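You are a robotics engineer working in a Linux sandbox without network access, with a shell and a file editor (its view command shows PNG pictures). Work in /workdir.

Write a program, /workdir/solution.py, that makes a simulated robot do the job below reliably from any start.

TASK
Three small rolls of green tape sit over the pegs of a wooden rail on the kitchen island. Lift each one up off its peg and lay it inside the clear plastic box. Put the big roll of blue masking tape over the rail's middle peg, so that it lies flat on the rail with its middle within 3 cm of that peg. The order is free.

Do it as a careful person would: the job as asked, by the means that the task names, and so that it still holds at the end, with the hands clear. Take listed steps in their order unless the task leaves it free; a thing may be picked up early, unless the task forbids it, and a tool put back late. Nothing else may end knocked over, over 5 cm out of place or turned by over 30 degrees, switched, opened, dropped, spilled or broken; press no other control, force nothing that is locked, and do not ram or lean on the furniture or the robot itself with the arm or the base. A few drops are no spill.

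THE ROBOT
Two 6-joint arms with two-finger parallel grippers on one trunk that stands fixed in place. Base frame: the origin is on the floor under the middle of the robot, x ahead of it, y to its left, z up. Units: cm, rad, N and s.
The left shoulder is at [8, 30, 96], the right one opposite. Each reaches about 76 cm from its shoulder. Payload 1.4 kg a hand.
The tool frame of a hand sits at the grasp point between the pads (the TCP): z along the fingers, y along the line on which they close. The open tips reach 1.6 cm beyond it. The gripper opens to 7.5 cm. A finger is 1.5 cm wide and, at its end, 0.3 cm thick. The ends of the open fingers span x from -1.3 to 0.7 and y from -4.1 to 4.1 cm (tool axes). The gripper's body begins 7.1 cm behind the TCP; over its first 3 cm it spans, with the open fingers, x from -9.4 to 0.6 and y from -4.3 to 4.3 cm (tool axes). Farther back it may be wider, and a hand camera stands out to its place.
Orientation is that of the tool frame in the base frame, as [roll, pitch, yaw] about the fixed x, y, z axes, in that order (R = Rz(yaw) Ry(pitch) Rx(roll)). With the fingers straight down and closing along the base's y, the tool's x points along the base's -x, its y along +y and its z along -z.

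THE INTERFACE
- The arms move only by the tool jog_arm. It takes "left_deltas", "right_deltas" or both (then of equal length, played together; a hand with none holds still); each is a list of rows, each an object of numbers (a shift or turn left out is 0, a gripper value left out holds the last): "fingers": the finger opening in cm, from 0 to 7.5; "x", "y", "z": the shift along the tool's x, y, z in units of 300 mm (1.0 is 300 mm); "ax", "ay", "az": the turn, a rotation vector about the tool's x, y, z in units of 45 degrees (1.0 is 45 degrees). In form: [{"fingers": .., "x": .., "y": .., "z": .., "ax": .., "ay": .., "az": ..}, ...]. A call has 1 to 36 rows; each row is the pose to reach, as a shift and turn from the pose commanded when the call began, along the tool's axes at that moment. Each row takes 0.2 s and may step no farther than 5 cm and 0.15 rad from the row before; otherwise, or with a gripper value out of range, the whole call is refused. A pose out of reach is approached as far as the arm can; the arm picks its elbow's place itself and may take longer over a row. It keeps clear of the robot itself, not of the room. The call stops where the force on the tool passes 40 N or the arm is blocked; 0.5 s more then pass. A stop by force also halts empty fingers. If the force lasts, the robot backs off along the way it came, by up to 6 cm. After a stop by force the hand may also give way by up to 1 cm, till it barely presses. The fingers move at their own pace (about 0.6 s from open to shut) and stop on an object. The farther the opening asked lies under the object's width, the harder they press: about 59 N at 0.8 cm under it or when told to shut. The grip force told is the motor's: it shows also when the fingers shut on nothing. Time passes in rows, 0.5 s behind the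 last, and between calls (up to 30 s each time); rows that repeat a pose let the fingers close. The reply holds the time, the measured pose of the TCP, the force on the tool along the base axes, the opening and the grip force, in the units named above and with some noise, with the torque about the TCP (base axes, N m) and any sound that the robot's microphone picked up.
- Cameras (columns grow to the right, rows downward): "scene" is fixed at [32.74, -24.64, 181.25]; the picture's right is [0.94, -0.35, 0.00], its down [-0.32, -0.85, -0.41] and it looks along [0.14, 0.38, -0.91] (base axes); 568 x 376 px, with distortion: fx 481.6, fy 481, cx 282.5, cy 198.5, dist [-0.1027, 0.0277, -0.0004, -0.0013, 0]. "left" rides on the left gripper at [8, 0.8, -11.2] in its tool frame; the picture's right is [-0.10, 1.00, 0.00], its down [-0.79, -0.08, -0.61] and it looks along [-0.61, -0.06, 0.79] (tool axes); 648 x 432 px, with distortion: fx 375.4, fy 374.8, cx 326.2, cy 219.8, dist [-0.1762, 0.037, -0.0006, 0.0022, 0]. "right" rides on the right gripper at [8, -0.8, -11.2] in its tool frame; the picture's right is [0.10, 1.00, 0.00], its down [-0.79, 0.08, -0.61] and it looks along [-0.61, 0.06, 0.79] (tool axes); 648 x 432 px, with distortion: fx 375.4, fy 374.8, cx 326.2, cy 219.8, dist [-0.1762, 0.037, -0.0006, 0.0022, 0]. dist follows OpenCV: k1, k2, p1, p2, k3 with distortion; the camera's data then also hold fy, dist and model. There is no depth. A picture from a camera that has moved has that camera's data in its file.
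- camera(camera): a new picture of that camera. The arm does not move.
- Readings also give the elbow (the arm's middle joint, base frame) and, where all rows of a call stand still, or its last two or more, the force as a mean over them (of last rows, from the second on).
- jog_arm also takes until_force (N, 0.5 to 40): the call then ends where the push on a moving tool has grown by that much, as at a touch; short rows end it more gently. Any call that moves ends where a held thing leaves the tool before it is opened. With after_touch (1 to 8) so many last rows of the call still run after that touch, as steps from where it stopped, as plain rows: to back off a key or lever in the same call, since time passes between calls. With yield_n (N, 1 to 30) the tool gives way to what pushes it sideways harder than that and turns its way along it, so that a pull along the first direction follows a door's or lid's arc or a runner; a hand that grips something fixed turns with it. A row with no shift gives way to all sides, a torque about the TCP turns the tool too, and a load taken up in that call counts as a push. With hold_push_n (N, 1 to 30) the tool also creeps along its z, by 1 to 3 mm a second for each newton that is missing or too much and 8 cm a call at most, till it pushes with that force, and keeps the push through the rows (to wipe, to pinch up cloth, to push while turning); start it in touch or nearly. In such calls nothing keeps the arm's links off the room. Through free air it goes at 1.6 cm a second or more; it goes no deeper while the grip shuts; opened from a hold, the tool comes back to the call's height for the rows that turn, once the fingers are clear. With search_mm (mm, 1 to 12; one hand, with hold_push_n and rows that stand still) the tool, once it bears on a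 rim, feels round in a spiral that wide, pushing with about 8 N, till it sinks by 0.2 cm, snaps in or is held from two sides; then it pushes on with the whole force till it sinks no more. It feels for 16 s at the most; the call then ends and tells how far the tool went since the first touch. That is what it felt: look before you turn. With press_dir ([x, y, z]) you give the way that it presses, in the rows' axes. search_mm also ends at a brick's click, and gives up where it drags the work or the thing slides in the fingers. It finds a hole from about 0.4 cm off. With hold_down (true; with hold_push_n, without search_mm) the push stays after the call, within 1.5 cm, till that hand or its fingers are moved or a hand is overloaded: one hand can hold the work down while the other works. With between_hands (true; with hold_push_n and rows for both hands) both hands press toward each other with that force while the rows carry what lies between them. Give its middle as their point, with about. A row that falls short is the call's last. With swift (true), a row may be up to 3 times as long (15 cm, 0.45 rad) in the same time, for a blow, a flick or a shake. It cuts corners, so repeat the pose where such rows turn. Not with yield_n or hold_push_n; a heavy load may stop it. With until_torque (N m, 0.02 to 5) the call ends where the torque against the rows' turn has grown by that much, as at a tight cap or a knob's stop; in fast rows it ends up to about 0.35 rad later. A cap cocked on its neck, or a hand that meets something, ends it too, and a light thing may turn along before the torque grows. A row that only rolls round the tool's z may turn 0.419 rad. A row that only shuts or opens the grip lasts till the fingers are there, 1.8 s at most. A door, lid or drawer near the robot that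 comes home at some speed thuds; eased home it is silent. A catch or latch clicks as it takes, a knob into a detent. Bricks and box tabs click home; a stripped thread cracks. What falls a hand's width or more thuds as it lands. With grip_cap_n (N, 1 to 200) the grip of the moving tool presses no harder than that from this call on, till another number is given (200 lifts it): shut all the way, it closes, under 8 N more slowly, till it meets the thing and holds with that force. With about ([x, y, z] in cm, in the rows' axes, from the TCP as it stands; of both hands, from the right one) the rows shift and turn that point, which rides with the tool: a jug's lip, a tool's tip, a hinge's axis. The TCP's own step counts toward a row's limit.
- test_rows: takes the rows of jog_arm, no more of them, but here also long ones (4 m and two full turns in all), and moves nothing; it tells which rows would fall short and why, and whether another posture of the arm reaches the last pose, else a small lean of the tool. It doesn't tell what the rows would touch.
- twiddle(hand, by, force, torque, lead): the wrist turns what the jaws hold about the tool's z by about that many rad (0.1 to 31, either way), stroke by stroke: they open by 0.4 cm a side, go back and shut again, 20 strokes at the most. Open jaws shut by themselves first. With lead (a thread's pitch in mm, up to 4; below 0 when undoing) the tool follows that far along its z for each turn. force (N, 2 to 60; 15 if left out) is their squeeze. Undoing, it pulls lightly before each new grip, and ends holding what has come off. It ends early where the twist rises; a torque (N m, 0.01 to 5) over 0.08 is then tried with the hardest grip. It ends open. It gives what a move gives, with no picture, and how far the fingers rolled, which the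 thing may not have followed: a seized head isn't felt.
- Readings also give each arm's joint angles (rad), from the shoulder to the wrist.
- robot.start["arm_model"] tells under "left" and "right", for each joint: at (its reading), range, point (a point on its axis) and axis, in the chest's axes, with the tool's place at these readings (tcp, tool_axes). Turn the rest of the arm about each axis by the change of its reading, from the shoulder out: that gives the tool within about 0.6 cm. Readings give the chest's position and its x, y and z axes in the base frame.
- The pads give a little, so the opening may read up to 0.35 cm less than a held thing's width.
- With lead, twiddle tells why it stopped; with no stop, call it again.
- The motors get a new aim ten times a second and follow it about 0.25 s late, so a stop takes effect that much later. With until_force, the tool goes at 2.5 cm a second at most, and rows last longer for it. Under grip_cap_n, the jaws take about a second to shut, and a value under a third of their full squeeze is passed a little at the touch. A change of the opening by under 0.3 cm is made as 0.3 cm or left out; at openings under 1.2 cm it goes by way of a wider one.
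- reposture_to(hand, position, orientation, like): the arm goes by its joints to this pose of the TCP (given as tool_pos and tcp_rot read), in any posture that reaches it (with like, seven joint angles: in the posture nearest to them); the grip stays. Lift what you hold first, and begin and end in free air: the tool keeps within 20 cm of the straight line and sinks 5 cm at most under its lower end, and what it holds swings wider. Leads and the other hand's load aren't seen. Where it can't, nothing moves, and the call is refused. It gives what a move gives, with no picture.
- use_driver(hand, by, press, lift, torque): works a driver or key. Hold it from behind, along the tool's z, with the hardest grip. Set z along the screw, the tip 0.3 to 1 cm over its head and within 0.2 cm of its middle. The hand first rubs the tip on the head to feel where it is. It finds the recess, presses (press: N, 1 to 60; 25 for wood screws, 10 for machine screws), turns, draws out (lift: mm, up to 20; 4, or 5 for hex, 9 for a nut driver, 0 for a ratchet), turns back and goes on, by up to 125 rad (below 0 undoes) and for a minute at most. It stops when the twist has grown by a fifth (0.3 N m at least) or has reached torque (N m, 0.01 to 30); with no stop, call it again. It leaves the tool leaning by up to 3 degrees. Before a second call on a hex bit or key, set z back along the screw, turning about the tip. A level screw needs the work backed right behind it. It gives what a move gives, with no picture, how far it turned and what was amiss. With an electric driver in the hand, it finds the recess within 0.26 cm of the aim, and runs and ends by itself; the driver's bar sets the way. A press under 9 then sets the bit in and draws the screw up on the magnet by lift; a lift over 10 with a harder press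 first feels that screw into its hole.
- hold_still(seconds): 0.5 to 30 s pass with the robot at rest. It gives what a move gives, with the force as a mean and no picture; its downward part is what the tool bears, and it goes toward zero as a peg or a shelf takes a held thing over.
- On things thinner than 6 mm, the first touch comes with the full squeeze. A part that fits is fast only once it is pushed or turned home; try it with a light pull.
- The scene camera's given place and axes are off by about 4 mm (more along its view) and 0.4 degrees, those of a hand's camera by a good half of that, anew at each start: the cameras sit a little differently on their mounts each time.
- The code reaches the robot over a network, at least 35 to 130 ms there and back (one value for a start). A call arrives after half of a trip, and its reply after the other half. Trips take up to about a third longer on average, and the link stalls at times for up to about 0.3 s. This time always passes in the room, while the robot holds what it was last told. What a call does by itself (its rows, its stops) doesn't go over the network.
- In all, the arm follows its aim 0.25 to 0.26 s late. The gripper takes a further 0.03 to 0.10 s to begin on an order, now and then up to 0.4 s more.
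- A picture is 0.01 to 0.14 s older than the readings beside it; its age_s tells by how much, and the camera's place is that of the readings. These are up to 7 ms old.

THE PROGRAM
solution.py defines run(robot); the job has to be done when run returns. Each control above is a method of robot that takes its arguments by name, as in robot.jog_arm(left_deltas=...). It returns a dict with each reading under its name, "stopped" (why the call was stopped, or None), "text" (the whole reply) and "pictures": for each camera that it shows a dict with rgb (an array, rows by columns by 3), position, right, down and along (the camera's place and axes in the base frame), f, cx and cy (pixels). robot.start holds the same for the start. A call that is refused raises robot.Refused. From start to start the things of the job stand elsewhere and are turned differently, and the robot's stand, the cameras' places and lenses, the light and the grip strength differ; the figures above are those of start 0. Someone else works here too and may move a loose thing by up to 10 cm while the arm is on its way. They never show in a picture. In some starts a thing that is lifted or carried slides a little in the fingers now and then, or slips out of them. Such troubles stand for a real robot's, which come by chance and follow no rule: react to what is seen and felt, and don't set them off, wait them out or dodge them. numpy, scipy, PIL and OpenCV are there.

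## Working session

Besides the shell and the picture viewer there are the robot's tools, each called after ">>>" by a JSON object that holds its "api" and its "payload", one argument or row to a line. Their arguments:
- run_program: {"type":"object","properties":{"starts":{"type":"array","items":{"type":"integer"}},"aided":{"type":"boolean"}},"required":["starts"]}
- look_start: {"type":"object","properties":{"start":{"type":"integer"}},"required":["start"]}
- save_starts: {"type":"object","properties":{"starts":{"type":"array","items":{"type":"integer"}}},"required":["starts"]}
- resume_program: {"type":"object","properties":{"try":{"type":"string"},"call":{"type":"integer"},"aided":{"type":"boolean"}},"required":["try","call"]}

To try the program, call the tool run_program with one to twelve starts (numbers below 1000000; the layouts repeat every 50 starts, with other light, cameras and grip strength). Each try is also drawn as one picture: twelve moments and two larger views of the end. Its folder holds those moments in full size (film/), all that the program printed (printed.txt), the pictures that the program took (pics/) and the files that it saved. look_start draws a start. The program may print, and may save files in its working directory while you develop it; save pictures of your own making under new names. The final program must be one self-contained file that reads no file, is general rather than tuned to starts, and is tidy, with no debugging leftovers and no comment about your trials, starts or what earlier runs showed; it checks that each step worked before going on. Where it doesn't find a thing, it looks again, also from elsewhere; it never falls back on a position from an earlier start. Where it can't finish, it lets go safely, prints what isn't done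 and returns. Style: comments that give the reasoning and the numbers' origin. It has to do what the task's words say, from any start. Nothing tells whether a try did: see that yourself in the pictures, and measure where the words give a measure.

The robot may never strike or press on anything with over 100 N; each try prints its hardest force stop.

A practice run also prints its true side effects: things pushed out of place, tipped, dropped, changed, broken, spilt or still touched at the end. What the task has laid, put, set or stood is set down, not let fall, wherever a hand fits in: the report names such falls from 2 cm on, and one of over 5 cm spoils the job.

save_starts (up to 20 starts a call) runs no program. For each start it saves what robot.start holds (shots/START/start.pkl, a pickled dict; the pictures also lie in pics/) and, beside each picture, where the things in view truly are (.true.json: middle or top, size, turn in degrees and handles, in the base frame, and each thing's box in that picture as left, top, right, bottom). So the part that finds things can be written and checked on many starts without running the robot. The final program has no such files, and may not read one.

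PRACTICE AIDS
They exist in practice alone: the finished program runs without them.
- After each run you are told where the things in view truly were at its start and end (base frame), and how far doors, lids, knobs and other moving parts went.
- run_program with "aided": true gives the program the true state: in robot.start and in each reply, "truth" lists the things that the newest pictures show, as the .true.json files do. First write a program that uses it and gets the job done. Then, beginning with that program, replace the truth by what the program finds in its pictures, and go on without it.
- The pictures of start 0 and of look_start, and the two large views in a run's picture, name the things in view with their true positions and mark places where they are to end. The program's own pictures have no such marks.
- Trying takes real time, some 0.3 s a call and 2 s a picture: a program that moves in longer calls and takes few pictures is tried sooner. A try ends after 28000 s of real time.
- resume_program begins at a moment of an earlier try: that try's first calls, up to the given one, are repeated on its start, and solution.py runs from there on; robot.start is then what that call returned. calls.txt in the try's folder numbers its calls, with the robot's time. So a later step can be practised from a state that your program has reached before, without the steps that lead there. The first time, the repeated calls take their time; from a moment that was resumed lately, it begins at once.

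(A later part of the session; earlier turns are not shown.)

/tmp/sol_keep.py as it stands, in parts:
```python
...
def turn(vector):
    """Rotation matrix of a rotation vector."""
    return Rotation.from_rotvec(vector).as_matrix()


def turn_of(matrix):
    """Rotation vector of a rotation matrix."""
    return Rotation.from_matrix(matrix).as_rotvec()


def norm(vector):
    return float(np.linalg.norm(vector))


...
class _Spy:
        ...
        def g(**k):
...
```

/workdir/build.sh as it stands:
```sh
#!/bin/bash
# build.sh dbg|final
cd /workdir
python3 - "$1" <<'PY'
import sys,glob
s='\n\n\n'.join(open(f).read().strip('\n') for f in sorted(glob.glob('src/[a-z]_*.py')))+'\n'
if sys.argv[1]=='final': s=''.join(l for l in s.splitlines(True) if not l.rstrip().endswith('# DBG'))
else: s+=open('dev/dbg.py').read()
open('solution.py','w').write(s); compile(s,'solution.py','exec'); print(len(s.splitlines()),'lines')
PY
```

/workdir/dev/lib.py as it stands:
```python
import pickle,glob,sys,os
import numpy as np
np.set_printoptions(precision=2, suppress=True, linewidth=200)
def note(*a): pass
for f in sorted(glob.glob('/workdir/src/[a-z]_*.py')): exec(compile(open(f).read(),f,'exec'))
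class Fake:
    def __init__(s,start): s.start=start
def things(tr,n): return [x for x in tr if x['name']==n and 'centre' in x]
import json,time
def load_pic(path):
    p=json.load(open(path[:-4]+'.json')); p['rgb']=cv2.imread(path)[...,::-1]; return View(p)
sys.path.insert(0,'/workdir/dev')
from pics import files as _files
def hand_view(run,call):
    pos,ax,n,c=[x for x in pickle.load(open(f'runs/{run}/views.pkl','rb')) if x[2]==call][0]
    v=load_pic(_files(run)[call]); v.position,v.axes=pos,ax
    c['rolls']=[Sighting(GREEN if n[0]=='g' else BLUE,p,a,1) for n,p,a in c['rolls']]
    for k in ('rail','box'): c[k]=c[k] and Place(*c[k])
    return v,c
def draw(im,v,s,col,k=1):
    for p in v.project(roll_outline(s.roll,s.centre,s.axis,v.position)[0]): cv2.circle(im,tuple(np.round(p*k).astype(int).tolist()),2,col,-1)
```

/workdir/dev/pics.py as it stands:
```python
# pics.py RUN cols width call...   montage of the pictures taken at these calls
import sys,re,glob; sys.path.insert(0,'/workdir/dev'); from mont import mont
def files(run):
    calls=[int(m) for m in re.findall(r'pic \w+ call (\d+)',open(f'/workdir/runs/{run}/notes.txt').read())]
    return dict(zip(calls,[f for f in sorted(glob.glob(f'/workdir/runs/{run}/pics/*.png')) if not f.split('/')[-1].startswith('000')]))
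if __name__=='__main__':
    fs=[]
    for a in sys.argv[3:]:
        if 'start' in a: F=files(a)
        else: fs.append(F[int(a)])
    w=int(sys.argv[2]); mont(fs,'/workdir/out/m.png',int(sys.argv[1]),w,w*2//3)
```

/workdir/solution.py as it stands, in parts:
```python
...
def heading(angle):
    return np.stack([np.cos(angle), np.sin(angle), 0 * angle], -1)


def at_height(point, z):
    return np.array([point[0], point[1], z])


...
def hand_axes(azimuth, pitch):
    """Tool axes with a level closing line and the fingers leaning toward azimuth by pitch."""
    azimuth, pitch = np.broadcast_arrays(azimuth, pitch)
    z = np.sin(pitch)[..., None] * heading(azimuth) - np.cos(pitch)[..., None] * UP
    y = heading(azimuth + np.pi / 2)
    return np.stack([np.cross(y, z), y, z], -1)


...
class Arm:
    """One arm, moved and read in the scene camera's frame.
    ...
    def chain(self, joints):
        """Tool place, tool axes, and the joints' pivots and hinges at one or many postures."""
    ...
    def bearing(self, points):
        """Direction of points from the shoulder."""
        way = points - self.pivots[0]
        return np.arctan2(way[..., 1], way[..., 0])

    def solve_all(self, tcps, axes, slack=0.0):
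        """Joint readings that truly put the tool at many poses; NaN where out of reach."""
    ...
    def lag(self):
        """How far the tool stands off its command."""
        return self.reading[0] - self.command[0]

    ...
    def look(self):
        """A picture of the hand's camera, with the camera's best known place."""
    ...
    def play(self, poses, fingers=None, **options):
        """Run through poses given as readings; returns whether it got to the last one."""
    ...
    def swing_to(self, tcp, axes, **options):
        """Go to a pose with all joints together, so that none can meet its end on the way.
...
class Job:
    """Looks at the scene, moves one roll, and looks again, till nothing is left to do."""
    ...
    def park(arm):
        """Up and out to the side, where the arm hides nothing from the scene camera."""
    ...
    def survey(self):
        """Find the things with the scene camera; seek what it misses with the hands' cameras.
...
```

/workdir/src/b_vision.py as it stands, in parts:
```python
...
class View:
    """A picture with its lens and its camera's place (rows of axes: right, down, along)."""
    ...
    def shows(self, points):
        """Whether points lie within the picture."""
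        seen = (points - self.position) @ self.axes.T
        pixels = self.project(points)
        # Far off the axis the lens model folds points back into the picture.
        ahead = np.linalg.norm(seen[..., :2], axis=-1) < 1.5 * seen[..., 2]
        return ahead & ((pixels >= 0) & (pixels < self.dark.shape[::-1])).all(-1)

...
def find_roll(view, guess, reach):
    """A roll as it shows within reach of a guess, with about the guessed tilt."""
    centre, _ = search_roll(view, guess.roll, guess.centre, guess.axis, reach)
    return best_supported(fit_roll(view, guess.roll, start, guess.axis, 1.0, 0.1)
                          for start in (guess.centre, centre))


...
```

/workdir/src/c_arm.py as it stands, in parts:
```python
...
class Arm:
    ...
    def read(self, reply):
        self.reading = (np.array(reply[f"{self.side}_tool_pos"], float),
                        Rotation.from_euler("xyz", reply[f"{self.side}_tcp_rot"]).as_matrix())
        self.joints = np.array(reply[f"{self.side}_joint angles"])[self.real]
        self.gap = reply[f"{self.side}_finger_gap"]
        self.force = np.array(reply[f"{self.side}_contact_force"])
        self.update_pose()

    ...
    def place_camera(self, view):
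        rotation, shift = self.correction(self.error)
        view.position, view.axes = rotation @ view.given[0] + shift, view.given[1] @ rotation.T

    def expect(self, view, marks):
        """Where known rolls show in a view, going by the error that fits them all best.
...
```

```bash
cd /workdir; cat > dev/t_drift.py <<'E'
exec(open('/workdir/dev/lib.py').read())
v0,c=hand_view('023_start40',143)
marks=c['rolls']
fs=sorted(glob.glob('runs/025_start40/pics/*_right.png'))
print(len(fs), [m.centre for m in marks])
# track from picture 11 (about where call 143 was) both ways
def pose(v,pos,ax):
    for it in range(3):
        v.position,v.axes=pos,ax
        prs=[(find_roll(v,m,2.5 if it==0 else 1.0),m) for m in marks if v.shows(m.centre)]
        prs=[(s,m) for s,m in prs if s.support>0.6]
        def mis(x):
            R=turn(x[3:]); return np.concatenate([np.r_[((s.centre-pos)@R.T+pos+x[:3]-m.centre)/0.2,(R@s.axis)[:2]/0.01] for s,m in prs]+[x/np.r_[3,3,3,.1,.1,.1]])
        x=least_squares(mis,np.zeros(6)).x; pos=pos+x[:3]; ax=ax@turn(x[3:]).T
    return pos,ax,len(prs)
res={}
for order in (range(11,22),range(10,-1,-1)):
    pos,ax=v0.position,v0.axes
    for i in order:
        v=load_pic(fs[i]); g=(v.position,v.axes)
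        pos,ax,n=pose(v,pos,ax); res[i]=(pos,np.degrees(turn_of(ax.T@g[1])),pos-g[0],n)
for i in sorted(res): print(i,*res[i])
E
OMP_NUM_THREADS=1 python3 dev/t_drift.py
```

```text
30 [array([ 59.72, -11.29,  89.8 ]), array([62.05,  9.69, 93.55]), array([58.11, 30.17, 89.8 ]), array([51.09, 20.24, 90.65])]
0 [ 47.33 -27.17 111.71] [  2.49 -19.7   -0.83] [-0.87 -0.25  5.85] 3
1 [ 47.49 -27.12 111.25] [  2.55 -19.79  -0.84] [-0.68 -0.2   5.39] 3
2 [ 47.5  -27.1  111.05] [  2.46 -19.31  -0.92] [-0.78 -0.2   5.21] 3
3 [ 47.58 -27.05 110.77] [  2.36 -18.96  -0.95] [-0.78 -0.15  4.91] 3
4 [ 47.57 -27.06 110.49] [  2.31 -18.47  -1.01] [-0.88 -0.2   4.65] 3
5 [ 47.53 -27.1  110.19] [  2.13 -17.4   -1.01] [-0.88 -0.23  4.16] 3
6 [ 47.46 -27.18 109.97] [  1.97 -16.48  -0.85] [-0.94 -0.3   3.77] 3
7 [ 47.17 -27.24 109.7 ] [  1.78 -15.67  -0.94] [-1.27 -0.38  3.41] 3
8 [ 47.17 -27.25 109.45] [  1.64 -14.94  -0.85] [-1.3  -0.38  3.12] 3
9 [ 47.1  -27.31 109.26] [  1.47 -14.43  -0.76] [-1.36 -0.44  2.94] 3
10 [ 46.94 -27.32 108.86] [  1.37 -13.69  -0.78] [-1.52 -0.45  2.55] 3
11 [ 46.83 -27.42 108.67] [  1.18 -13.08  -0.74] [-1.63 -0.55  2.35] 3
12 [ 46.62 -27.38 108.15] [  1.09 -12.21  -0.8 ] [-1.84 -0.51  1.83] 3
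13 [ 46.55 -27.53 108.09] [  0.85 -11.43  -0.77] [-1.91 -0.67  1.77] 3
14 [ 46.59 -27.56 107.25] [  1.21 -10.89  -0.48] [-1.87 -0.7   0.93] 4
15 [ 46.43 -27.51 106.96] [  0.99 -10.18  -0.48] [-2.02 -0.65  0.65] 4
16 [ 46.2  -27.59 106.49] [ 0.76 -8.95 -0.46] [-2.25 -0.73  0.17] 4
17 [ 46.04 -27.55 106.23] [ 0.66 -8.51 -0.53] [-2.4  -0.69 -0.06] 4
18 [ 45.89 -27.66 106.01] [ 0.58 -8.28 -0.47] [-2.5  -0.79 -0.17] 4
19 [ 45.66 -27.49 105.76] [ 0.49 -7.84 -0.67] [-2.73 -0.62 -0.42] 4
20 [ 45.73 -27.56 105.75] [ 0.52 -7.85 -0.56] [-2.66 -0.69 -0.43] 4
21 [ 45.71 -27.52 105.74] [ 0.51 -7.87 -0.59] [-2.68 -0.65 -0.44] 4
```

```bash
cd /workdir; ./build.sh dbg; cat >> solution.py <<'E'
def run(robot):
    import pickle
    arm=Arm(robot,'right'); out=[]
    def go(deg,n):
        j0=arm.joints; j1=np.radians(deg)
        s=np.linspace(0,1,n+1)[1:]; s=s+0.6*(3*s**2-2*s**3-s)
        at,ro=arm.chain(j0+np.outer(np.r_[s,1],j1-j0))[:2]
        arm.play(list(zip(at,ro)))
    def snap(tag):
        for w in (0,0.5,2.0):
            if w: arm.read(robot.hold_still(seconds=w))
            p=robot.camera(camera='right')['pictures']['right']
            out.append((tag,w,arm.joints,arm.lag(),p))
    def J(e,lift=0): return [9.4,49.7-(e-28.8)*0.52-lift,e,75-(e-28.8)*0.48+lift+6,67.5,-27.6]
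    arm.read(robot.hold_still(seconds=3))
    for e,n in ((70,10),(29,10),(110,16),(60,12),(45,5),(37,4),(29,4),(45,5),(110,14),(45,14),(110,14),(29,30)):
        go(J(e,2),n); snap((e,n))
    pickle.dump(out,open('probe.pkl','wb'))
E
```

```text
1727 lines
```

>>> {"api": "resume_program", "payload": {
  "try": "023_start40",
  "call": 141
}}

```text
start 40: the program ran to its end; ended at 349 s after 73 calls; force stops 0; side effects: none; picture: runs/026_start40/film.png
truly, at the start (base frame, cm): insulating tape middle [62.0, 17.7, 93.5], turned -90.0 degrees; food box top [43.1, -9.6, 89.2], turned 106.0 degrees; insulating tape middle [62.0, 1.7, 93.5], turned -90.0 degrees; insulating tape middle [62.0, 9.7, 93.5], turned -90.0 degrees; masking tape roll middle [51.0, 20.2, 90.6], turned -105.0 degrees; dowelled rail middle [62.0, 9.7, 90.7], turned -90.0 degrees; food box middle [43.1, -9.6, 91.8], turned 106.0 degrees; soft-face mallet middle [50.5, -26.8, 90.6], turned 0.0 degrees; dowel 1 middle [62.0, 17.7, 93.8], slid to 0.0 (shut -0.1, open 1.5); dowel 2 middle [62.0, 9.7, 93.8], slid to 0.0 (shut -0.1, open 1.5); dowel 3 middle [62.0, 1.7, 93.8], slid to 0.0 (shut -0.1, open 1.5)
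truly, at the end (base frame, cm): insulating tape middle [58.0, 30.2, 89.7], turned -67.0 degrees; food box top [44.8, -5.5, 89.2], turned 133.0 degrees; insulating tape middle [59.8, -11.3, 89.7], turned -97.0 degrees; insulating tape middle [62.0, 9.7, 93.5], turned -90.0 degrees; masking tape roll middle [51.0, 20.2, 90.6], turned -105.0 degrees; dowelled rail middle [62.0, 9.7, 90.7], turned -90.0 degrees; soft-face mallet middle [50.5, -26.8, 90.6], turned 0.0 degrees; food box middle [44.8, -5.5, 91.8], turned 133.0 degrees; dowel 3 middle [62.0, 1.7, 93.8], slid to 0.0 (shut -0.1, open 1.5); dowel 2 middle [62.0, 9.7, 93.8], slid to 0.0 (shut -0.1, open 1.5); dowel 1 middle [62.0, 17.7, 93.8], slid to 0.0 (shut -0.1, open 1.5)
truly, parts that move: dowel 1 slides from -1 (shut) to 15 (open) mm: 0 at the start, 0 to 0 on the way, 0 at the end; dowel 2 slides from -1 (shut) to 15 (open) mm: 0 at the start, 0 to 0 on the way, 0 at the end; dowel 3 slides from -1 (shut) to 15 (open) mm: 0 at the start, 0 to 0 on the way, 0 at the end
```

```bash
cd /workdir; ls runs/026_start40; cat > dev/t_drift2.py <<'E'
exec(open('/workdir/dev/lib.py').read())
v0,c=hand_view('023_start40',143)
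marks=c['rolls']
st=pickle.load(open('shots/40/start.pkl','rb'))
out=pickle.load(open(sys.argv[1],'rb'))
def pose(v,pos,ax):
    prs=[]
    for it in range(3):
        v.position,v.axes=pos,ax
        prs=[(find_roll(v,m,1.5 if it==0 else 1.0),m) for m in marks if v.shows(m.centre)]
        prs=[(s,m) for s,m in prs if s.support>0.6]
        if not prs: break
        def mis(x):
            R=turn(x[3:]); return np.concatenate([np.r_[((s.centre-pos)@R.T+pos+x[:3]-m.centre)/0.2,(R@s.axis)[:2]/0.01] for s,m in prs]+[x/np.r_[3,3,3,.1,.1,.1]])
        x=least_squares(mis,np.zeros(6)).x; pos=pos+x[:3]; ax=ax@turn(x[3:]).T
    return pos,ax,len(prs)
for tag,w,j,lag,p in out:
    arm=Arm(Fake(st),'right'); arm.joints=j; arm.error=np.r_[np.radians([0.5,-6.7,9.3,-10.3,0.8,0.3]),-1.3,0,-0.1]
    arm.doubt=np.diag(np.r_[np.radians([.5,2,5,2,1,1]),.7,.5,.5]**2)
    v=View(p); v.given=g=(v.position,v.axes); arm.place_camera(v); e=(v.position,v.axes)
    ms=[m for m in marks]
    ex=arm.expect(v,ms)
    # camera pose that explains the expected marks
    A=np.array([m.centre for m in ms]); B=np.array([m.centre for m in ex])
    R=Rotation.align_vectors(A-A.mean(0),B-B.mean(0))[0].as_matrix()
    pos,ax,n=pose(v,(e[0]-B.mean(0))@R.T+A.mean(0),e[1]@R.T)
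    print(tag,w,np.degrees(j[1:4]).round(1),'lag',lag,'| rot',np.degrees(turn_of(ax.T@e[1])).round(1),'pos',pos-e[0],n)
E
OMP_NUM_THREADS=1 python3 dev/t_drift2.py runs/026_start40/probe.pkl
```

```text
calls.txt
film
film.png
notes.txt
pics
printed.txt
probe.pkl
solution.py
(70, 10) 0 [25.3 71.6 61.4] lag [ 0.17 -0.17  0.03] | rot [-2.2 10.5 -0.4] pos [-3.35 -1.07 -3.19] 2
(70, 10) 0.5 [25.3 72.  61.4] lag [ 0.05 -0.13 -0.15] | rot [-0.8  3.5 -1.2] pos [-1.27  0.04 -0.7 ] 3
(70, 10) 2.0 [25.3 71.4 61.4] lag [ 0.21 -0.08  0.12] | rot [-0.5 -0.1 -0.4] pos [ 0.21 -0.58  1.14] 4
(29, 10) 0 [47.8 28.2 83.8] lag [-0.13 -0.02  0.13] | rot [ 1.2 -9.  -0.7] pos [-0.6  -0.61  3.12] 3
(29, 10) 0.5 [47.2 28.4 82.7] lag [0.2  0.02 0.69] | rot [ 0.8 -5.5 -0.3] pos [-0.91 -0.8   0.69] 4
(29, 10) 2.0 [47.1 28.8 82.7] lag [0.1  0.01 0.47] | rot [-0.3 -0.2 -0.2] pos [-1.83 -0.85 -1.38] 4
(110, 16) 0 [  4.8 111.5  39.6] lag [1.17 0.06 0.01] | rot [-1.2  4.9 -0.4] pos [-1.64 -0.06 -1.66] 0
(110, 16) 0.5 [  4.8 111.9  41.6] lag [ 0.15 -0.09 -0.37] | rot [ 2.1 -1.4 -1.4] pos [-0.43  0.1  -1.04] 2
(110, 16) 2.0 [  4.8 111.4  41.6] lag [ 0.41 -0.04 -0.11] | rot [ 0.7 -0.8 -0.8] pos [0.62 0.1  1.14] 2
(60, 12) 0 [30.  60.8 66.7] lag [0.23 0.   0.83] | rot [-0.4 -0.4 -0.3] pos [-0.01 -0.48  0.63] 4
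(60, 12) 0.5 [30.  60.8 66.6] lag [0.24 0.   0.85] | rot [-0.4 -0.4 -0.4] pos [-0.05 -0.45  0.62] 4
(60, 12) 2.0 [30.  60.8 66.6] lag [0.25 0.   0.85] | rot [-0.3 -0.4 -0.3] pos [-0.01 -0.52  0.62] 4
(45, 5) 0 [37.8 45.  74.2] lag [0.27 0.08 1.32] | rot [-0.2 -0.3 -0.3] pos [-0.4  -0.6  -0.08] 4
(45, 5) 0.5 [37.8 45.  74.1] lag [0.27 0.08 1.31] | rot [-0.2 -0.3 -0.3] pos [-0.41 -0.63 -0.03] 4
(45, 5) 2.0 [37.8 45.1 74.1] lag [0.26 0.08 1.28] | rot [-0.2 -0.3 -0.4] pos [-0.43 -0.58 -0.11] 4
(37, 4) 0 [41.9 36.8 78.1] lag [0.26 0.09 1.4 ] | rot [-0.1 -0.4 -0.4] pos [-1.01 -0.72 -0.59] 4
(37, 4) 0.5 [41.9 36.9 78.1] lag [0.24 0.09 1.36] | rot [-0.2 -0.3 -0.4] pos [-0.99 -0.73 -0.56] 4
(37, 4) 2.0 [41.9 37.  78.1] lag [0.23 0.11 1.35] | rot [-0.2 -0.3 -0.3] pos [-0.96 -0.83 -0.52] 4
(29, 4) 0 [48.9 27.4 83.8] lag [ 0.11  0.06 -0.43] | rot [ 0.7 -5.5 -0.2] pos [-0.98 -0.75  0.76] 4
(29, 4) 0.5 [46.7 28.9 81.5] lag [0.49 0.13 0.93] | rot [-0.2 -0.3 -0.2] pos [-1.97 -0.93 -1.37] 4
(29, 4) 2.0 [46.7 29.  81.5] lag [0.48 0.13 0.91] | rot [-0.2 -0.3 -0.3] pos [-1.97 -0.92 -1.4 ] 4
(45, 5) 0 [37.2 46.2 72.8] lag [0.47 0.11 1.29] | rot [-1.5  6.7 -0.6] pos [-2.72 -0.86 -3.29] 3
(45, 5) 0.5 [37.3 46.8 73.3] lag [0.12 0.08 0.79] | rot [-0.7  1.5 -0.4] pos [-0.97 -0.79 -0.77] 4
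(45, 5) 2.0 [37.4 46.3 73.3] lag [0.24 0.08 1.03] | rot [-0.2 -0.2 -0.4] pos [-0.47 -0.66 -0.08] 4
(110, 14) 0 [  5.5 109.9  42.7] lag [ 0.66 -0.03  0.18] | rot [ 0.1 -0.3 -0.4] pos [ 0.69 -0.24  1.8 ] 2
(110, 14) 0.5 [  5.5 109.9  42.7] lag [ 0.65 -0.02  0.18] | rot [ 0.2 -0.3 -0. ] pos [ 0.91 -0.42  1.71] 2
(110, 14) 2.0 [  5.5 109.9  42.7] lag [ 0.64 -0.02  0.17] | rot [ 0.2 -0.3 -0.1] pos [ 0.82 -0.38  1.68] 2
(45, 14) 0 [37.5 45.  73.9] lag [0.36 0.03 1.54] | rot [-0.2 -0.3 -0.2] pos [-0.43 -0.63  0.02] 4
(45, 14) 0.5 [37.6 44.9 74. ] lag [0.36 0.08 1.52] | rot [-0.2 -0.4 -0.3] pos [-0.47 -0.59 -0.09] 4
(45, 14) 2.0 [37.6 44.9 74. ] lag [0.36 0.08 1.49] | rot [-0.1 -0.3 -0.3] pos [-0.45 -0.6  -0.12] 4
(110, 14) 0 [  5.7 109.8  42.7] lag [ 0.71 -0.01  0.1 ] | rot [ 0.2 -0.4 -0.1] pos [ 0.83 -0.37  1.63] 2
(110, 14) 0.5 [  5.7 109.8  42.7] lag [ 0.7  -0.02  0.1 ] | rot [ 0.2 -0.4 -0.1] pos [ 0.84 -0.43  1.67] 2
(110, 14) 2.0 [  5.7 109.8  42.7] lag [ 0.69 -0.02  0.09] | rot [ 0.2 -0.3 -0.1] pos [ 0.8  -0.47  1.73] 2
(29, 30) 0 [47.8 28.3 83. ] lag [0.13 0.14 0.22] | rot [ 0.9 -5.7 -0.3] pos [-0.89 -0.76  1.16] 4
(29, 30) 0.5 [47.7 28.8 82.5] lag [0.22 0.16 0.03] | rot [-0.3 -0.2 -0.4] pos [-2.11 -0.93 -1.33] 4
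(29, 30) 2.0 [47.7 28.9 82.5] lag [0.21 0.16 0.03] | rot [-0.3 -0.3 -0.4] pos [-2.14 -1.   -1.3 ] 4
```

```bash
cd /workdir; cat >> dev/t_drift2.py <<'E'
    if w==2.0:
        at,ax0=arm.chain(j)[:2]; R=ax.T@g[1]; tcp=pos+R@(at-g[0])
        print('      ELBOW',np.degrees(j[2]).round(),'tcp err',tcp-at,'in tool',(tcp-at)@ax0,'rot',np.degrees(turn_of(R)).round(1),'tool',(np.degrees(turn_of(R))@ax0).round(1))
E
OMP_NUM_THREADS=1 python3 dev/t_drift2.py runs/026_start40/probe.pkl | grep ELBOW | sort -k2 -n
cat > dev/t_err.py <<'E'
# true TCP minus read TCP over the views of earlier runs
exec(open('/workdir/dev/lib.py').read())
import re
for run in sys.argv[1:]:
    run=run.split('/')[-1]; F=_files(run); txt=open(f'runs/{run}/notes.txt').read()
    good=set()
    for m in re.finditer(r'pic (left|right) call (\d+)\n((?:    mark.*\n)*)    learn',txt):
        if sum(float(l.split()[-1])>0.8 for l in m.group(3).strip().split('\n'))>=2: good.add(int(m.group(2)))
    rows={'left':[],'right':[]}
    for pos,ax,n,c in pickle.load(open(f'runs/{run}/views.pkl','rb')):
        if n not in good: continue
        p=json.load(open(F[n][:-4]+'.json')); u,_,vt=np.linalg.svd(np.array([p['right'],p['down'],p['along']])); g=u@vt
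        R=ax.T@g
        # tool axes as read
        s=1 if c['side']=='left' else -1
        u,_,vt=np.linalg.svd(np.array([[-0.1*s,1,0],[-.79,-.08*s,-.61],[-.61,-.06*s,.79]])); A=g.T@(u@vt)
        off=A@np.array([8,.8*s,-11.2]); at=np.array(p['position'])-off
        tcp=pos-R@off
        wrist=at-A[:,2]*13; reach=norm(wrist-np.array([8,30*s,96]))
        rows[c['side']].append(np.r_[n,reach,np.degrees(np.arccos(-A[2,2])),tcp-at,np.degrees(turn_of(R))@A])
    for k,r in rows.items():
        if len(r)>3:
            r=np.array(r); print(run,k[0],len(r),'err mean',r[:,3:6].mean(0),'sd',r[:,3:6].std(0),'rot(tool) mean',r[:,6:].mean(0).round(1),'sd',r[:,6:].std(0).round(1))
E
OMP_NUM_THREADS=1 python3 dev/t_err.py runs/018_start* runs/023_start* runs/017_start*
```

```text
      ELBOW 29.0 tcp err [-1.79 -0.45  0.44] in tool [ 1.24  0.98 -1.06] rot [ 0.4 -7.8 -0.3] tool [ 4.2 -5.8 -3.1]
      ELBOW 29.0 tcp err [-1.95 -0.53  0.51] in tool [ 1.32  1.05 -1.23] rot [ 0.5 -7.9 -0.4] tool [ 4.2 -5.9 -3. ]
      ELBOW 29.0 tcp err [-2.05 -0.63  0.5 ] in tool [ 1.49  1.03 -1.24] rot [ 0.3 -7.8 -0.5] tool [ 4.4 -5.9 -2.9]
      ELBOW 37.0 tcp err [-1.16 -0.5   1.18] in tool [ 0.43  0.6  -1.56] rot [ 0.5 -7.9 -0.4] tool [ 4.2 -6.  -3. ]
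      ELBOW 45.0 tcp err [-0.82 -0.29  1.39] in tool [-0.02  0.54 -1.55] rot [ 0.5 -7.9 -0.4] tool [ 4.3 -6.  -3. ]
      ELBOW 45.0 tcp err [-0.86 -0.3   1.4 ] in tool [-0.    0.56 -1.58] rot [ 0.5 -7.9 -0.4] tool [ 4.2 -6.  -3. ]
      ELBOW 46.0 tcp err [-0.89 -0.38  1.38] in tool [ 0.09  0.52 -1.59] rot [ 0.5 -7.8 -0.5] tool [ 4.2 -5.9 -2.9]
      ELBOW 61.0 tcp err [-0.76 -0.32  1.68] in tool [-0.18  0.53 -1.79] rot [ 0.3 -8.  -0.4] tool [ 4.4 -5.9 -3.1]
      ELBOW 71.0 tcp err [-0.74 -0.45  1.85] in tool [-0.17  0.44 -1.98] rot [ 0.2 -7.7 -0.5] tool [ 4.3 -5.7 -2.9]
      ELBOW 110.0 tcp err [-0.74 -0.34  1.53] in tool [-0.09  0.49 -1.65] rot [ 0.9 -7.9 -0.2] tool [ 3.9 -6.2 -3. ]
      ELBOW 110.0 tcp err [-0.76 -0.42  1.57] in tool [-0.04  0.45 -1.74] rot [ 0.8 -7.9 -0.2] tool [ 3.9 -6.2 -3.1]
      ELBOW 111.0 tcp err [-0.8   0.07  1.12] in tool [-0.08  0.76 -1.15] rot [ 1.3 -8.4 -1. ] tool [ 4.3 -7.  -2.5]
018_start23 l 6 err mean [-0.21 -0.81 -0.61] sd [0.1  0.31 0.21] rot(tool) mean [-0.2  3.1  0.2] sd [1.2 0.1 0.5]
018_start24 l 6 err mean [0.31 0.85 0.05] sd [0.07 0.12 0.11] rot(tool) mean [-0.2  0.3 -3.9] sd [0.2 0.1 0.2]
018_start24 r 4 err mean [ 0.29 -0.35 -1.08] sd [0.08 0.19 0.27] rot(tool) mean [-1.4  4.8 -3. ] sd [0.7 0.3 0.8]
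018_start25 r 5 err mean [-0.68  0.21 -0.05] sd [0.13 0.1  0.07] rot(tool) mean [ 0.9 -0.  -0.5] sd [0.3 0.2 0.1]
018_start26 r 4 err mean [-0.63  0.03 -1.18] sd [0.07 0.33 0.17] rot(tool) mean [-1.   3.7 -1.6] sd [1.  0.4 0.3]
018_start27 l 9 err mean [ 0.25 -0.16 -0.76] sd [0.1  0.22 0.24] rot(tool) mean [ 1.5  3.  -3.6] sd [0.6 0.7 0.7]
018_start28 l 10 err mean [ 0.18 -0.48  0.19] sd [0.09 0.16 0.07] rot(tool) mean [-1.6 -0.1 -0. ] sd [0.2 0.6 0.1]
018_start30 l 6 err mean [ 0.57 -0.64 -0.12] sd [0.03 0.1  0.04] rot(tool) mean [-1.9  0.7  3.9] sd [0.2 0.3 0.2]
018_start30 r 9 err mean [ 0.36 -0.55 -0.53] sd [0.15 0.1  0.17] rot(tool) mean [0.7 2.  3.6] sd [0.2 0.2 0.3]
018_start31 l 10 err mean [-0.34  0.89  0.21] sd [0.3  0.08 0.15] rot(tool) mean [-0.2  0.3  2.5] sd [0.3 0.3 0.5]
018_start32 r 8 err mean [ 0.18 -1.04 -0.42] sd [0.17 0.09 0.27] rot(tool) mean [ 2.   3.4 -1.5] sd [1.  0.7 0.6]
018_start33 l 9 err mean [-0.34  0.75 -0.39] sd [0.09 0.12 0.15] rot(tool) mean [-0.5  2.2 -2.9] sd [0.9 0.2 0.4]
018_start34 r 8 err mean [ 0.42 -0.65 -0.4 ] sd [0.26 0.33 0.31] rot(tool) mean [-0.4  3.6  0.6] sd [1.  0.7 0.6]
018_start35 r 8 err mean [ 0.01 -0.24 -0.47] sd [0.07 0.08 0.21] rot(tool) mean [-1.5  2.2 -3.5] sd [0.7 1.5 0.4]
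023_start10 r 53 err mean [-0.01 -0.92 -0.15] sd [0.09 0.27 0.15] rot(tool) mean [-0.4  2.1  2.2] sd [0.3 0.2 0.3]
023_start24 r 4 err mean [ 0.28 -0.55 -0.88] sd [0.08 0.18 0.31] rot(tool) mean [ 0.3  5.1 -3.7] sd [1.1 0.3 1. ]
023_start40 l 6 err mean [0.03 0.59 0.1 ] sd [0.1  0.09 0.2 ] rot(tool) mean [2.2 0.3 1.6] sd [0.8 1.3 0.5]
023_start40 r 8 err mean [-2.37  0.07  2.11] sd [1.33 0.22 0.99] rot(tool) mean [ 4.5 -8.1 -0.7] sd [2.3 2.2 1.4]
023_start47 r 6 err mean [ 0.02 -0.62 -1.26] sd [0.34 0.47 0.3 ] rot(tool) mean [ 1.   4.4 -2.2] sd [2.4 1.  1.5]
023_start48 l 10 err mean [-0.34 -0.4   0.65] sd [0.17 0.52 0.2 ] rot(tool) mean [ 1.8 -0.6 -2. ] sd [0.9 1.8 0.7]
023_start49 r 6 err mean [-0.79  0.88  0.07] sd [0.11 0.36 0.19] rot(tool) mean [-1.2  1.1  0.2] sd [0.3 0.5 0.3]
017_start14 r 8 err mean [ 0.39 -0.66  0.38] sd [0.18 0.33 0.07] rot(tool) mean [ 0.1 -1.2 -1.9] sd [0.5 0.2 0.4]
017_start15 l 10 err mean [ 0.04 -0.33 -0.18] sd [0.08 0.11 0.19] rot(tool) mean [-0.1  1.9 -2.3] sd [1.2 0.3 0.8]
017_start16 l 6 err mean [-1.    0.09 -0.57] sd [0.04 0.15 0.2 ] rot(tool) mean [ 1.3  3.2 -1.5] sd [0.5 0.3 0.3]
017_start17 l 10 err mean [-0.09 -0.34  0.39] sd [0.06 0.22 0.14] rot(tool) mean [ 0.4 -1.3 -1.5] sd [0.6 0.3 0.3]
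017_start19 l 11 err mean [ 0.62 -0.22 -0.23] sd [0.14 0.08 0.2 ] rot(tool) mean [ 0.3  1.8 -3.7] sd [0.6 0.1 0.4]
017_start22 r 8 err mean [ 0.3   0.25 -0.35] sd [0.04 0.2  0.15] rot(tool) mean [ 0.9  2.2 -1.2] sd [0.8 0.3 0.5]
017_start39 l 5 err mean [ 0.09  1.48 -0.78] sd [0.05 0.08 0.22] rot(tool) mean [-0.6  2.7  2.1] sd [0.3 0.1 0.3]
017_start39 r 8 err mean [-0.88  1.15  1.12] sd [0.24 0.61 0.16] rot(tool) mean [ 0.2 -4.   1.8] sd [1.1 0.5 1. ]
017_start7 r 9 err mean [-0.79 -0.22 -0.29] sd [0.04 0.07 0.09] rot(tool) mean [ 1.4  1.4 -1.1] sd [0.2 0.2 0.2]
```

```bash
cd /workdir; ./build.sh dbg; cat > dev/probe_err.py <<'E'
def run(robot):
    import pickle
    job=Job(robot); out=[]
    truth=[x for x in robot.start['truth'] if x['name'] in('insulating tape','masking tape roll') and 'centre' in x]
    job.survey(); s=job.scene
    rng=np.random.default_rng(1)
    for arm in [a for a in job.arms if a.side in SIDES]:
        arm.look()
        n=0
        while n<COUNT:
            m=s.rolls[rng.integers(len(s.rolls))]
            az=arm.bearing(m.centre)+rng.uniform(-1.0,1.0); pitch=rng.uniform(0.05,1.1); h=rng.uniform(102,108)
            tcp=at_height(m.centre,h)-heading(az)*((0.5+pitch)*(h-94)+rng.uniform(-3,5))
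            ax=turn(rng.uniform(-.3,.3)*heading(az))@hand_axes(az,pitch)
            j=arm.solve_all(tcp[None],ax[None])[0]
            if not j[2]>0.75: continue
            n+=1
            try: arm.swing_to(tcp,ax)
            except Trouble: continue
            arm.read(robot.hold_still(seconds=1.5))
            out.append((arm.side,arm.joints,arm.reading,arm.mount,robot.camera(camera=arm.side)['pictures'][arm.side]))
        job.park(arm)
    pickle.dump((out,[(m.roll.name,m.centre) for m in s.rolls],truth),open('probe.pkl','wb'))
E
(echo "SIDES=('right',); COUNT=40"; cat dev/probe_err.py) >> solution.py
```

```text
1727 lines
```

>>> {"api": "run_program", "payload": {
  "starts": [40,47,39],
  "aided": true
}}

```text
start 40: the program crashed; ended at 14 s after 5 calls; force stops 0; side effects: none; picture: runs/027_start40/film.png
truly, at the start (base frame, cm): insulating tape middle [62.0, 17.7, 93.5], turned -90.0 degrees; food box top [43.1, -9.6, 89.2], turned 106.0 degrees; insulating tape middle [62.0, 1.7, 93.5], turned -90.0 degrees; insulating tape middle [62.0, 9.7, 93.5], turned -90.0 degrees; masking tape roll middle [51.0, 20.2, 90.6], turned -105.0 degrees; dowelled rail middle [62.0, 9.7, 90.7], turned -90.0 degrees; food box middle [43.1, -9.6, 91.8], turned 106.0 degrees; soft-face mallet middle [50.5, -26.8, 90.6], turned 0.0 degrees; dowel 1 middle [62.0, 17.7, 93.8], slid to 0.0 (shut -0.1, open 1.5); dowel 2 middle [62.0, 9.7, 93.8], slid to 0.0 (shut -0.1, open 1.5); dowel 3 middle [62.0, 1.7, 93.8], slid to 0.0 (shut -0.1, open 1.5)
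truly, at the end (base frame, cm): insulating tape middle [62.0, 17.7, 93.5], turned -90.0 degrees; food box top [43.1, -9.6, 89.2], turned 106.0 degrees; insulating tape middle [62.0, 1.7, 93.5], turned -90.0 degrees; insulating tape middle [62.0, 9.7, 93.5], turned -90.0 degrees; masking tape roll middle [51.0, 20.2, 90.6], turned -105.0 degrees; dowelled rail middle [62.0, 9.7, 90.7], turned -90.0 degrees
truly, parts that move: dowel 1 slides from -1 (shut) to 15 (open) mm: 0 at the start, 0 to 0 on the way, 0 at the end; dowel 2 slides from -1 (shut) to 15 (open) mm: 0 at the start, 0 to 0 on the way, 0 at the end; dowel 3 slides from -1 (shut) to 15 (open) mm: 0 at the start, 0 to 0 on the way, 0 at the end
Traceback (most recent call last):
  File "solution.py", line 1733, in run
    job.survey(); s=job.scene
    ~~~~~~~~~~^^
  File "solution.py", line 1395, in survey
    tell(self.robot)  # DBG
    ~~~~^^^^^^^^^^^^
  File "solution.py", line 1714, in tell
    if robot.truth: note('  TRUTH',*[f"{x['name'][:4]} {x['centre']} y{x['yaw']:.0f} t{x['tilt']} |" for x in robot.truth if x['name'] in names and 'centre' in x])
                                                                                                              ^^^^^^^^^^^
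TypeError: 'function' object is not iterable

start 47: the program crashed; ended at 14 s after 5 calls; force stops 0; side effects: none; picture: runs/027_start47/film.png
truly, at the start (base frame, cm): insulating tape middle [62.0, 4.9, 93.5], turned -90.0 degrees; food box top [47.9, -14.7, 89.2], turned 57.0 degrees; insulating tape middle [62.0, -11.1, 93.5], turned -90.0 degrees; insulating tape middle [62.0, -3.1, 93.5], turned -90.0 degrees; masking tape roll middle [44.6, 2.4, 90.6], turned 87.0 degrees; dowelled rail middle [62.0, -3.1, 90.7], turned -90.0 degrees; food box middle [47.9, -14.7, 91.8], turned 57.0 degrees; soft-face mallet middle [50.5, -39.6, 90.6], turned 0.0 degrees; dowel 3 middle [62.0, -11.1, 93.8], slid to 0.0 (shut -0.1, open 1.5); dowel 1 middle [62.0, 4.9, 93.8], slid to 0.0 (shut -0.1, open 1.5); dowel 2 middle [62.0, -3.1, 93.8], slid to 0.0 (shut -0.1, open 1.5)
truly, at the end (base frame, cm): insulating tape middle [62.0, 4.9, 93.5], turned -90.0 degrees; food box top [47.9, -14.7, 89.2], turned 57.0 degrees; insulating tape middle [62.0, -11.1, 93.5], turned -90.0 degrees; insulating tape middle [62.0, -3.1, 93.5], turned -90.0 degrees; masking tape roll middle [44.6, 2.4, 90.6], turned 87.0 degrees; dowelled rail middle [62.0, -3.1, 90.7], turned -90.0 degrees; soft-face mallet middle [50.5, -39.6, 90.6], turned 0.0 degrees; food box middle [47.9, -14.7, 91.8], turned 57.0 degrees
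truly, parts that move: dowel 3 slides from -1 (shut) to 15 (open) mm: 0 at the start, 0 to 0 on the way, 0 at the end; dowel 1 slides from -1 (shut) to 15 (open) mm: 0 at the start, 0 to 0 on the way, 0 at the end; dowel 2 slides from -1 (shut) to 15 (open) mm: 0 at the start, 0 to 0 on the way, 0 at the end
Traceback (most recent call last):
  File "solution.py", line 1733, in run
    job.survey(); s=job.scene
    ~~~~~~~~~~^^
  File "solution.py", line 1395, in survey
    tell(self.robot)  # DBG
    ~~~~^^^^^^^^^^^^
  File "solution.py", line 1714, in tell
    if robot.truth: note('  TRUTH',*[f"{x['name'][:4]} {x['centre']} y{x['yaw']:.0f} t{x['tilt']} |" for x in robot.truth if x['name'] in names and 'centre' in x])
                                                                                                              ^^^^^^^^^^^
TypeError: 'function' object is not iterable

start 39: the program crashed; ended at 14 s after 5 calls; force stops 0; side effects: none; picture: runs/027_start39/film.png
truly, at the start (base frame, cm): insulating tape middle [62.0, 9.9, 93.5], turned -90.0 degrees; food box top [47.7, -18.0, 89.2], turned 145.0 degrees; insulating tape middle [62.0, -6.1, 93.5], turned -90.0 degrees; insulating tape middle [62.0, 1.9, 93.5], turned -90.0 degrees; masking tape roll middle [45.8, 1.5, 90.6], turned -137.0 degrees; dowelled rail middle [62.0, 1.9, 90.7], turned -90.0 degrees; food box middle [47.7, -18.0, 91.8], turned 145.0 degrees; soft-face mallet middle [50.5, -34.6, 90.6], turned 0.0 degrees; dowel 3 middle [62.0, -6.1, 93.8], slid to 0.0 (shut -0.1, open 1.5); dowel 1 middle [62.0, 9.9, 93.8], slid to 0.0 (shut -0.1, open 1.5); dowel 2 middle [62.0, 1.9, 93.8], slid to 0.0 (shut -0.1, open 1.5)
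truly, at the end (base frame, cm): insulating tape middle [62.0, 9.9, 93.5], turned -90.0 degrees; food box top [47.7, -18.0, 89.2], turned 145.0 degrees; insulating tape middle [62.0, -6.1, 93.5], turned -90.0 degrees; insulating tape middle [62.0, 1.9, 93.5], turned -90.0 degrees; masking tape roll middle [45.8, 1.5, 90.6], turned -137.0 degrees; dowelled rail middle [62.0, 1.9, 90.7], turned -90.0 degrees; food box middle [47.7, -18.0, 91.8], turned 145.0 degrees; soft-face mallet middle [50.5, -34.6, 90.6], turned 0.0 degrees
truly, parts that move: dowel 3 slides from -1 (shut) to 15 (open) mm: 0 at the start, 0 to 0 on the way, 0 at the end; dowel 1 slides from -1 (shut) to 15 (open) mm: 0 at the start, 0 to 0 on the way, 0 at the end; dowel 2 slides from -1 (shut) to 15 (open) mm: 0 at the start, 0 to 0 on the way, 0 at the end
Traceback (most recent call last):
  File "solution.py", line 1733, in run
    job.survey(); s=job.scene
    ~~~~~~~~~~^^
  File "solution.py", line 1395, in survey
    tell(self.robot)  # DBG
    ~~~~^^^^^^^^^^^^
  File "solution.py", line 1714, in tell
    if robot.truth: note('  TRUTH',*[f"{x['name'][:4]} {x['centre']} y{x['yaw']:.0f} t{x['tilt']} |" for x in robot.truth if x['name'] in names and 'centre' in x])
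                                                                                                              ^^^^^^^^^^^
TypeError: 'function' object is not iterable
```

```bash
cd /workdir; sed -i 's/job=Job(robot); out=\[\]/robot=_Spy(robot); job=Job(robot); out=[]/' dev/probe_err.py; ./build.sh dbg; (echo "SIDES=('right',); COUNT=40"; cat dev/probe_err.py) >> solution.py
```

```text
1727 lines
```

>>> {"api": "run_program", "payload": {
  "starts": [40,47,39],
  "aided": true
}}

```text
start 40: the program ran to its end; ended at 245 s after 128 calls; force stops 0; side effects: none; picture: runs/028_start40/film.png
truly, at the start (base frame, cm): insulating tape middle [62.0, 17.7, 93.5], turned -90.0 degrees; food box top [43.1, -9.6, 89.2], turned 106.0 degrees; insulating tape middle [62.0, 1.7, 93.5], turned -90.0 degrees; insulating tape middle [62.0, 9.7, 93.5], turned -90.0 degrees; masking tape roll middle [51.0, 20.2, 90.6], turned -105.0 degrees; dowelled rail middle [62.0, 9.7, 90.7], turned -90.0 degrees; food box middle [43.1, -9.6, 91.8], turned 106.0 degrees; soft-face mallet middle [50.5, -26.8, 90.6], turned 0.0 degrees; dowel 1 middle [62.0, 17.7, 93.8], slid to 0.0 (shut -0.1, open 1.5); dowel 2 middle [62.0, 9.7, 93.8], slid to 0.0 (shut -0.1, open 1.5); dowel 3 middle [62.0, 1.7, 93.8], slid to 0.0 (shut -0.1, open 1.5)
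truly, at the end (base frame, cm): insulating tape middle [62.0, 17.7, 93.5], turned -90.0 degrees; food box top [43.1, -9.6, 89.2], turned 106.0 degrees; insulating tape middle [62.0, 1.7, 93.5], turned -90.0 degrees; insulating tape middle [62.0, 9.7, 93.5], turned -90.0 degrees; masking tape roll middle [51.0, 20.2, 90.6], turned -105.0 degrees; dowelled rail middle [62.0, 9.7, 90.7], turned -90.0 degrees
truly, parts that move: dowel 1 slides from -1 (shut) to 15 (open) mm: 0 at the start, 0 to 0 on the way, 0 at the end; dowel 2 slides from -1 (shut) to 15 (open) mm: 0 at the start, 0 to 0 on the way, 0 at the end; dowel 3 slides from -1 (shut) to 15 (open) mm: 0 at the start, 0 to 0 on the way, 0 at the end

start 47: the program ran to its end; ended at 247 s after 128 calls; force stops 0; side effects: none; picture: runs/028_start47/film.png
truly, at the start (base frame, cm): insulating tape middle [62.0, 4.9, 93.5], turned -90.0 degrees; food box top [47.9, -14.7, 89.2], turned 57.0 degrees; insulating tape middle [62.0, -11.1, 93.5], turned -90.0 degrees; insulating tape middle [62.0, -3.1, 93.5], turned -90.0 degrees; masking tape roll middle [44.6, 2.4, 90.6], turned 87.0 degrees; dowelled rail middle [62.0, -3.1, 90.7], turned -90.0 degrees; food box middle [47.9, -14.7, 91.8], turned 57.0 degrees; soft-face mallet middle [50.5, -39.6, 90.6], turned 0.0 degrees; dowel 3 middle [62.0, -11.1, 93.8], slid to 0.0 (shut -0.1, open 1.5); dowel 1 middle [62.0, 4.9, 93.8], slid to 0.0 (shut -0.1, open 1.5); dowel 2 middle [62.0, -3.1, 93.8], slid to 0.0 (shut -0.1, open 1.5)
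truly, at the end (base frame, cm): insulating tape middle [62.0, 4.9, 93.5], turned -90.0 degrees; food box top [47.9, -14.7, 89.2], turned 57.0 degrees; insulating tape middle [62.0, -11.1, 93.5], turned -90.0 degrees; insulating tape middle [62.0, -3.1, 93.5], turned -90.0 degrees; masking tape roll middle [44.6, 2.4, 90.6], turned 87.0 degrees; dowelled rail middle [62.0, -3.1, 90.7], turned -90.0 degrees; soft-face mallet middle [50.5, -39.6, 90.6], turned 0.0 degrees; food box middle [47.9, -14.7, 91.8], turned 57.0 degrees
truly, parts that move: dowel 3 slides from -1 (shut) to 15 (open) mm: 0 at the start, 0 to 0 on the way, 0 at the end; dowel 1 slides from -1 (shut) to 15 (open) mm: 0 at the start, 0 to 0 on the way, 0 at the end; dowel 2 slides from -1 (shut) to 15 (open) mm: 0 at the start, 0 to 0 on the way, 0 at the end

start 39: the program ran to its end; ended at 246 s after 128 calls; force stops 0; side effects: none; picture: runs/028_start39/film.png
truly, at the start (base frame, cm): insulating tape middle [62.0, 9.9, 93.5], turned -90.0 degrees; food box top [47.7, -18.0, 89.2], turned 145.0 degrees; insulating tape middle [62.0, -6.1, 93.5], turned -90.0 degrees; insulating tape middle [62.0, 1.9, 93.5], turned -90.0 degrees; masking tape roll middle [45.8, 1.5, 90.6], turned -137.0 degrees; dowelled rail middle [62.0, 1.9, 90.7], turned -90.0 degrees; food box middle [47.7, -18.0, 91.8], turned 145.0 degrees; soft-face mallet middle [50.5, -34.6, 90.6], turned 0.0 degrees; dowel 3 middle [62.0, -6.1, 93.8], slid to 0.0 (shut -0.1, open 1.5); dowel 1 middle [62.0, 9.9, 93.8], slid to 0.0 (shut -0.1, open 1.5); dowel 2 middle [62.0, 1.9, 93.8], slid to 0.0 (shut -0.1, open 1.5)
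truly, at the end (base frame, cm): insulating tape middle [62.0, 9.9, 93.5], turned -90.0 degrees; food box top [47.7, -18.0, 89.2], turned 145.0 degrees; insulating tape middle [62.0, -6.1, 93.5], turned -90.0 degrees; insulating tape middle [62.0, 1.9, 93.5], turned -90.0 degrees; masking tape roll middle [45.8, 1.5, 90.6], turned -137.0 degrees; dowelled rail middle [62.0, 1.9, 90.7], turned -90.0 degrees; food box middle [47.7, -18.0, 91.8], turned 145.0 degrees; soft-face mallet middle [50.5, -34.6, 90.6], turned 0.0 degrees
truly, parts that move: dowel 3 slides from -1 (shut) to 15 (open) mm: 0 at the start, 0 to 0 on the way, 0 at the end; dowel 1 slides from -1 (shut) to 15 (open) mm: 0 at the start, 0 to 0 on the way, 0 at the end; dowel 2 slides from -1 (shut) to 15 (open) mm: 0 at the start, 0 to 0 on the way, 0 at the end
```

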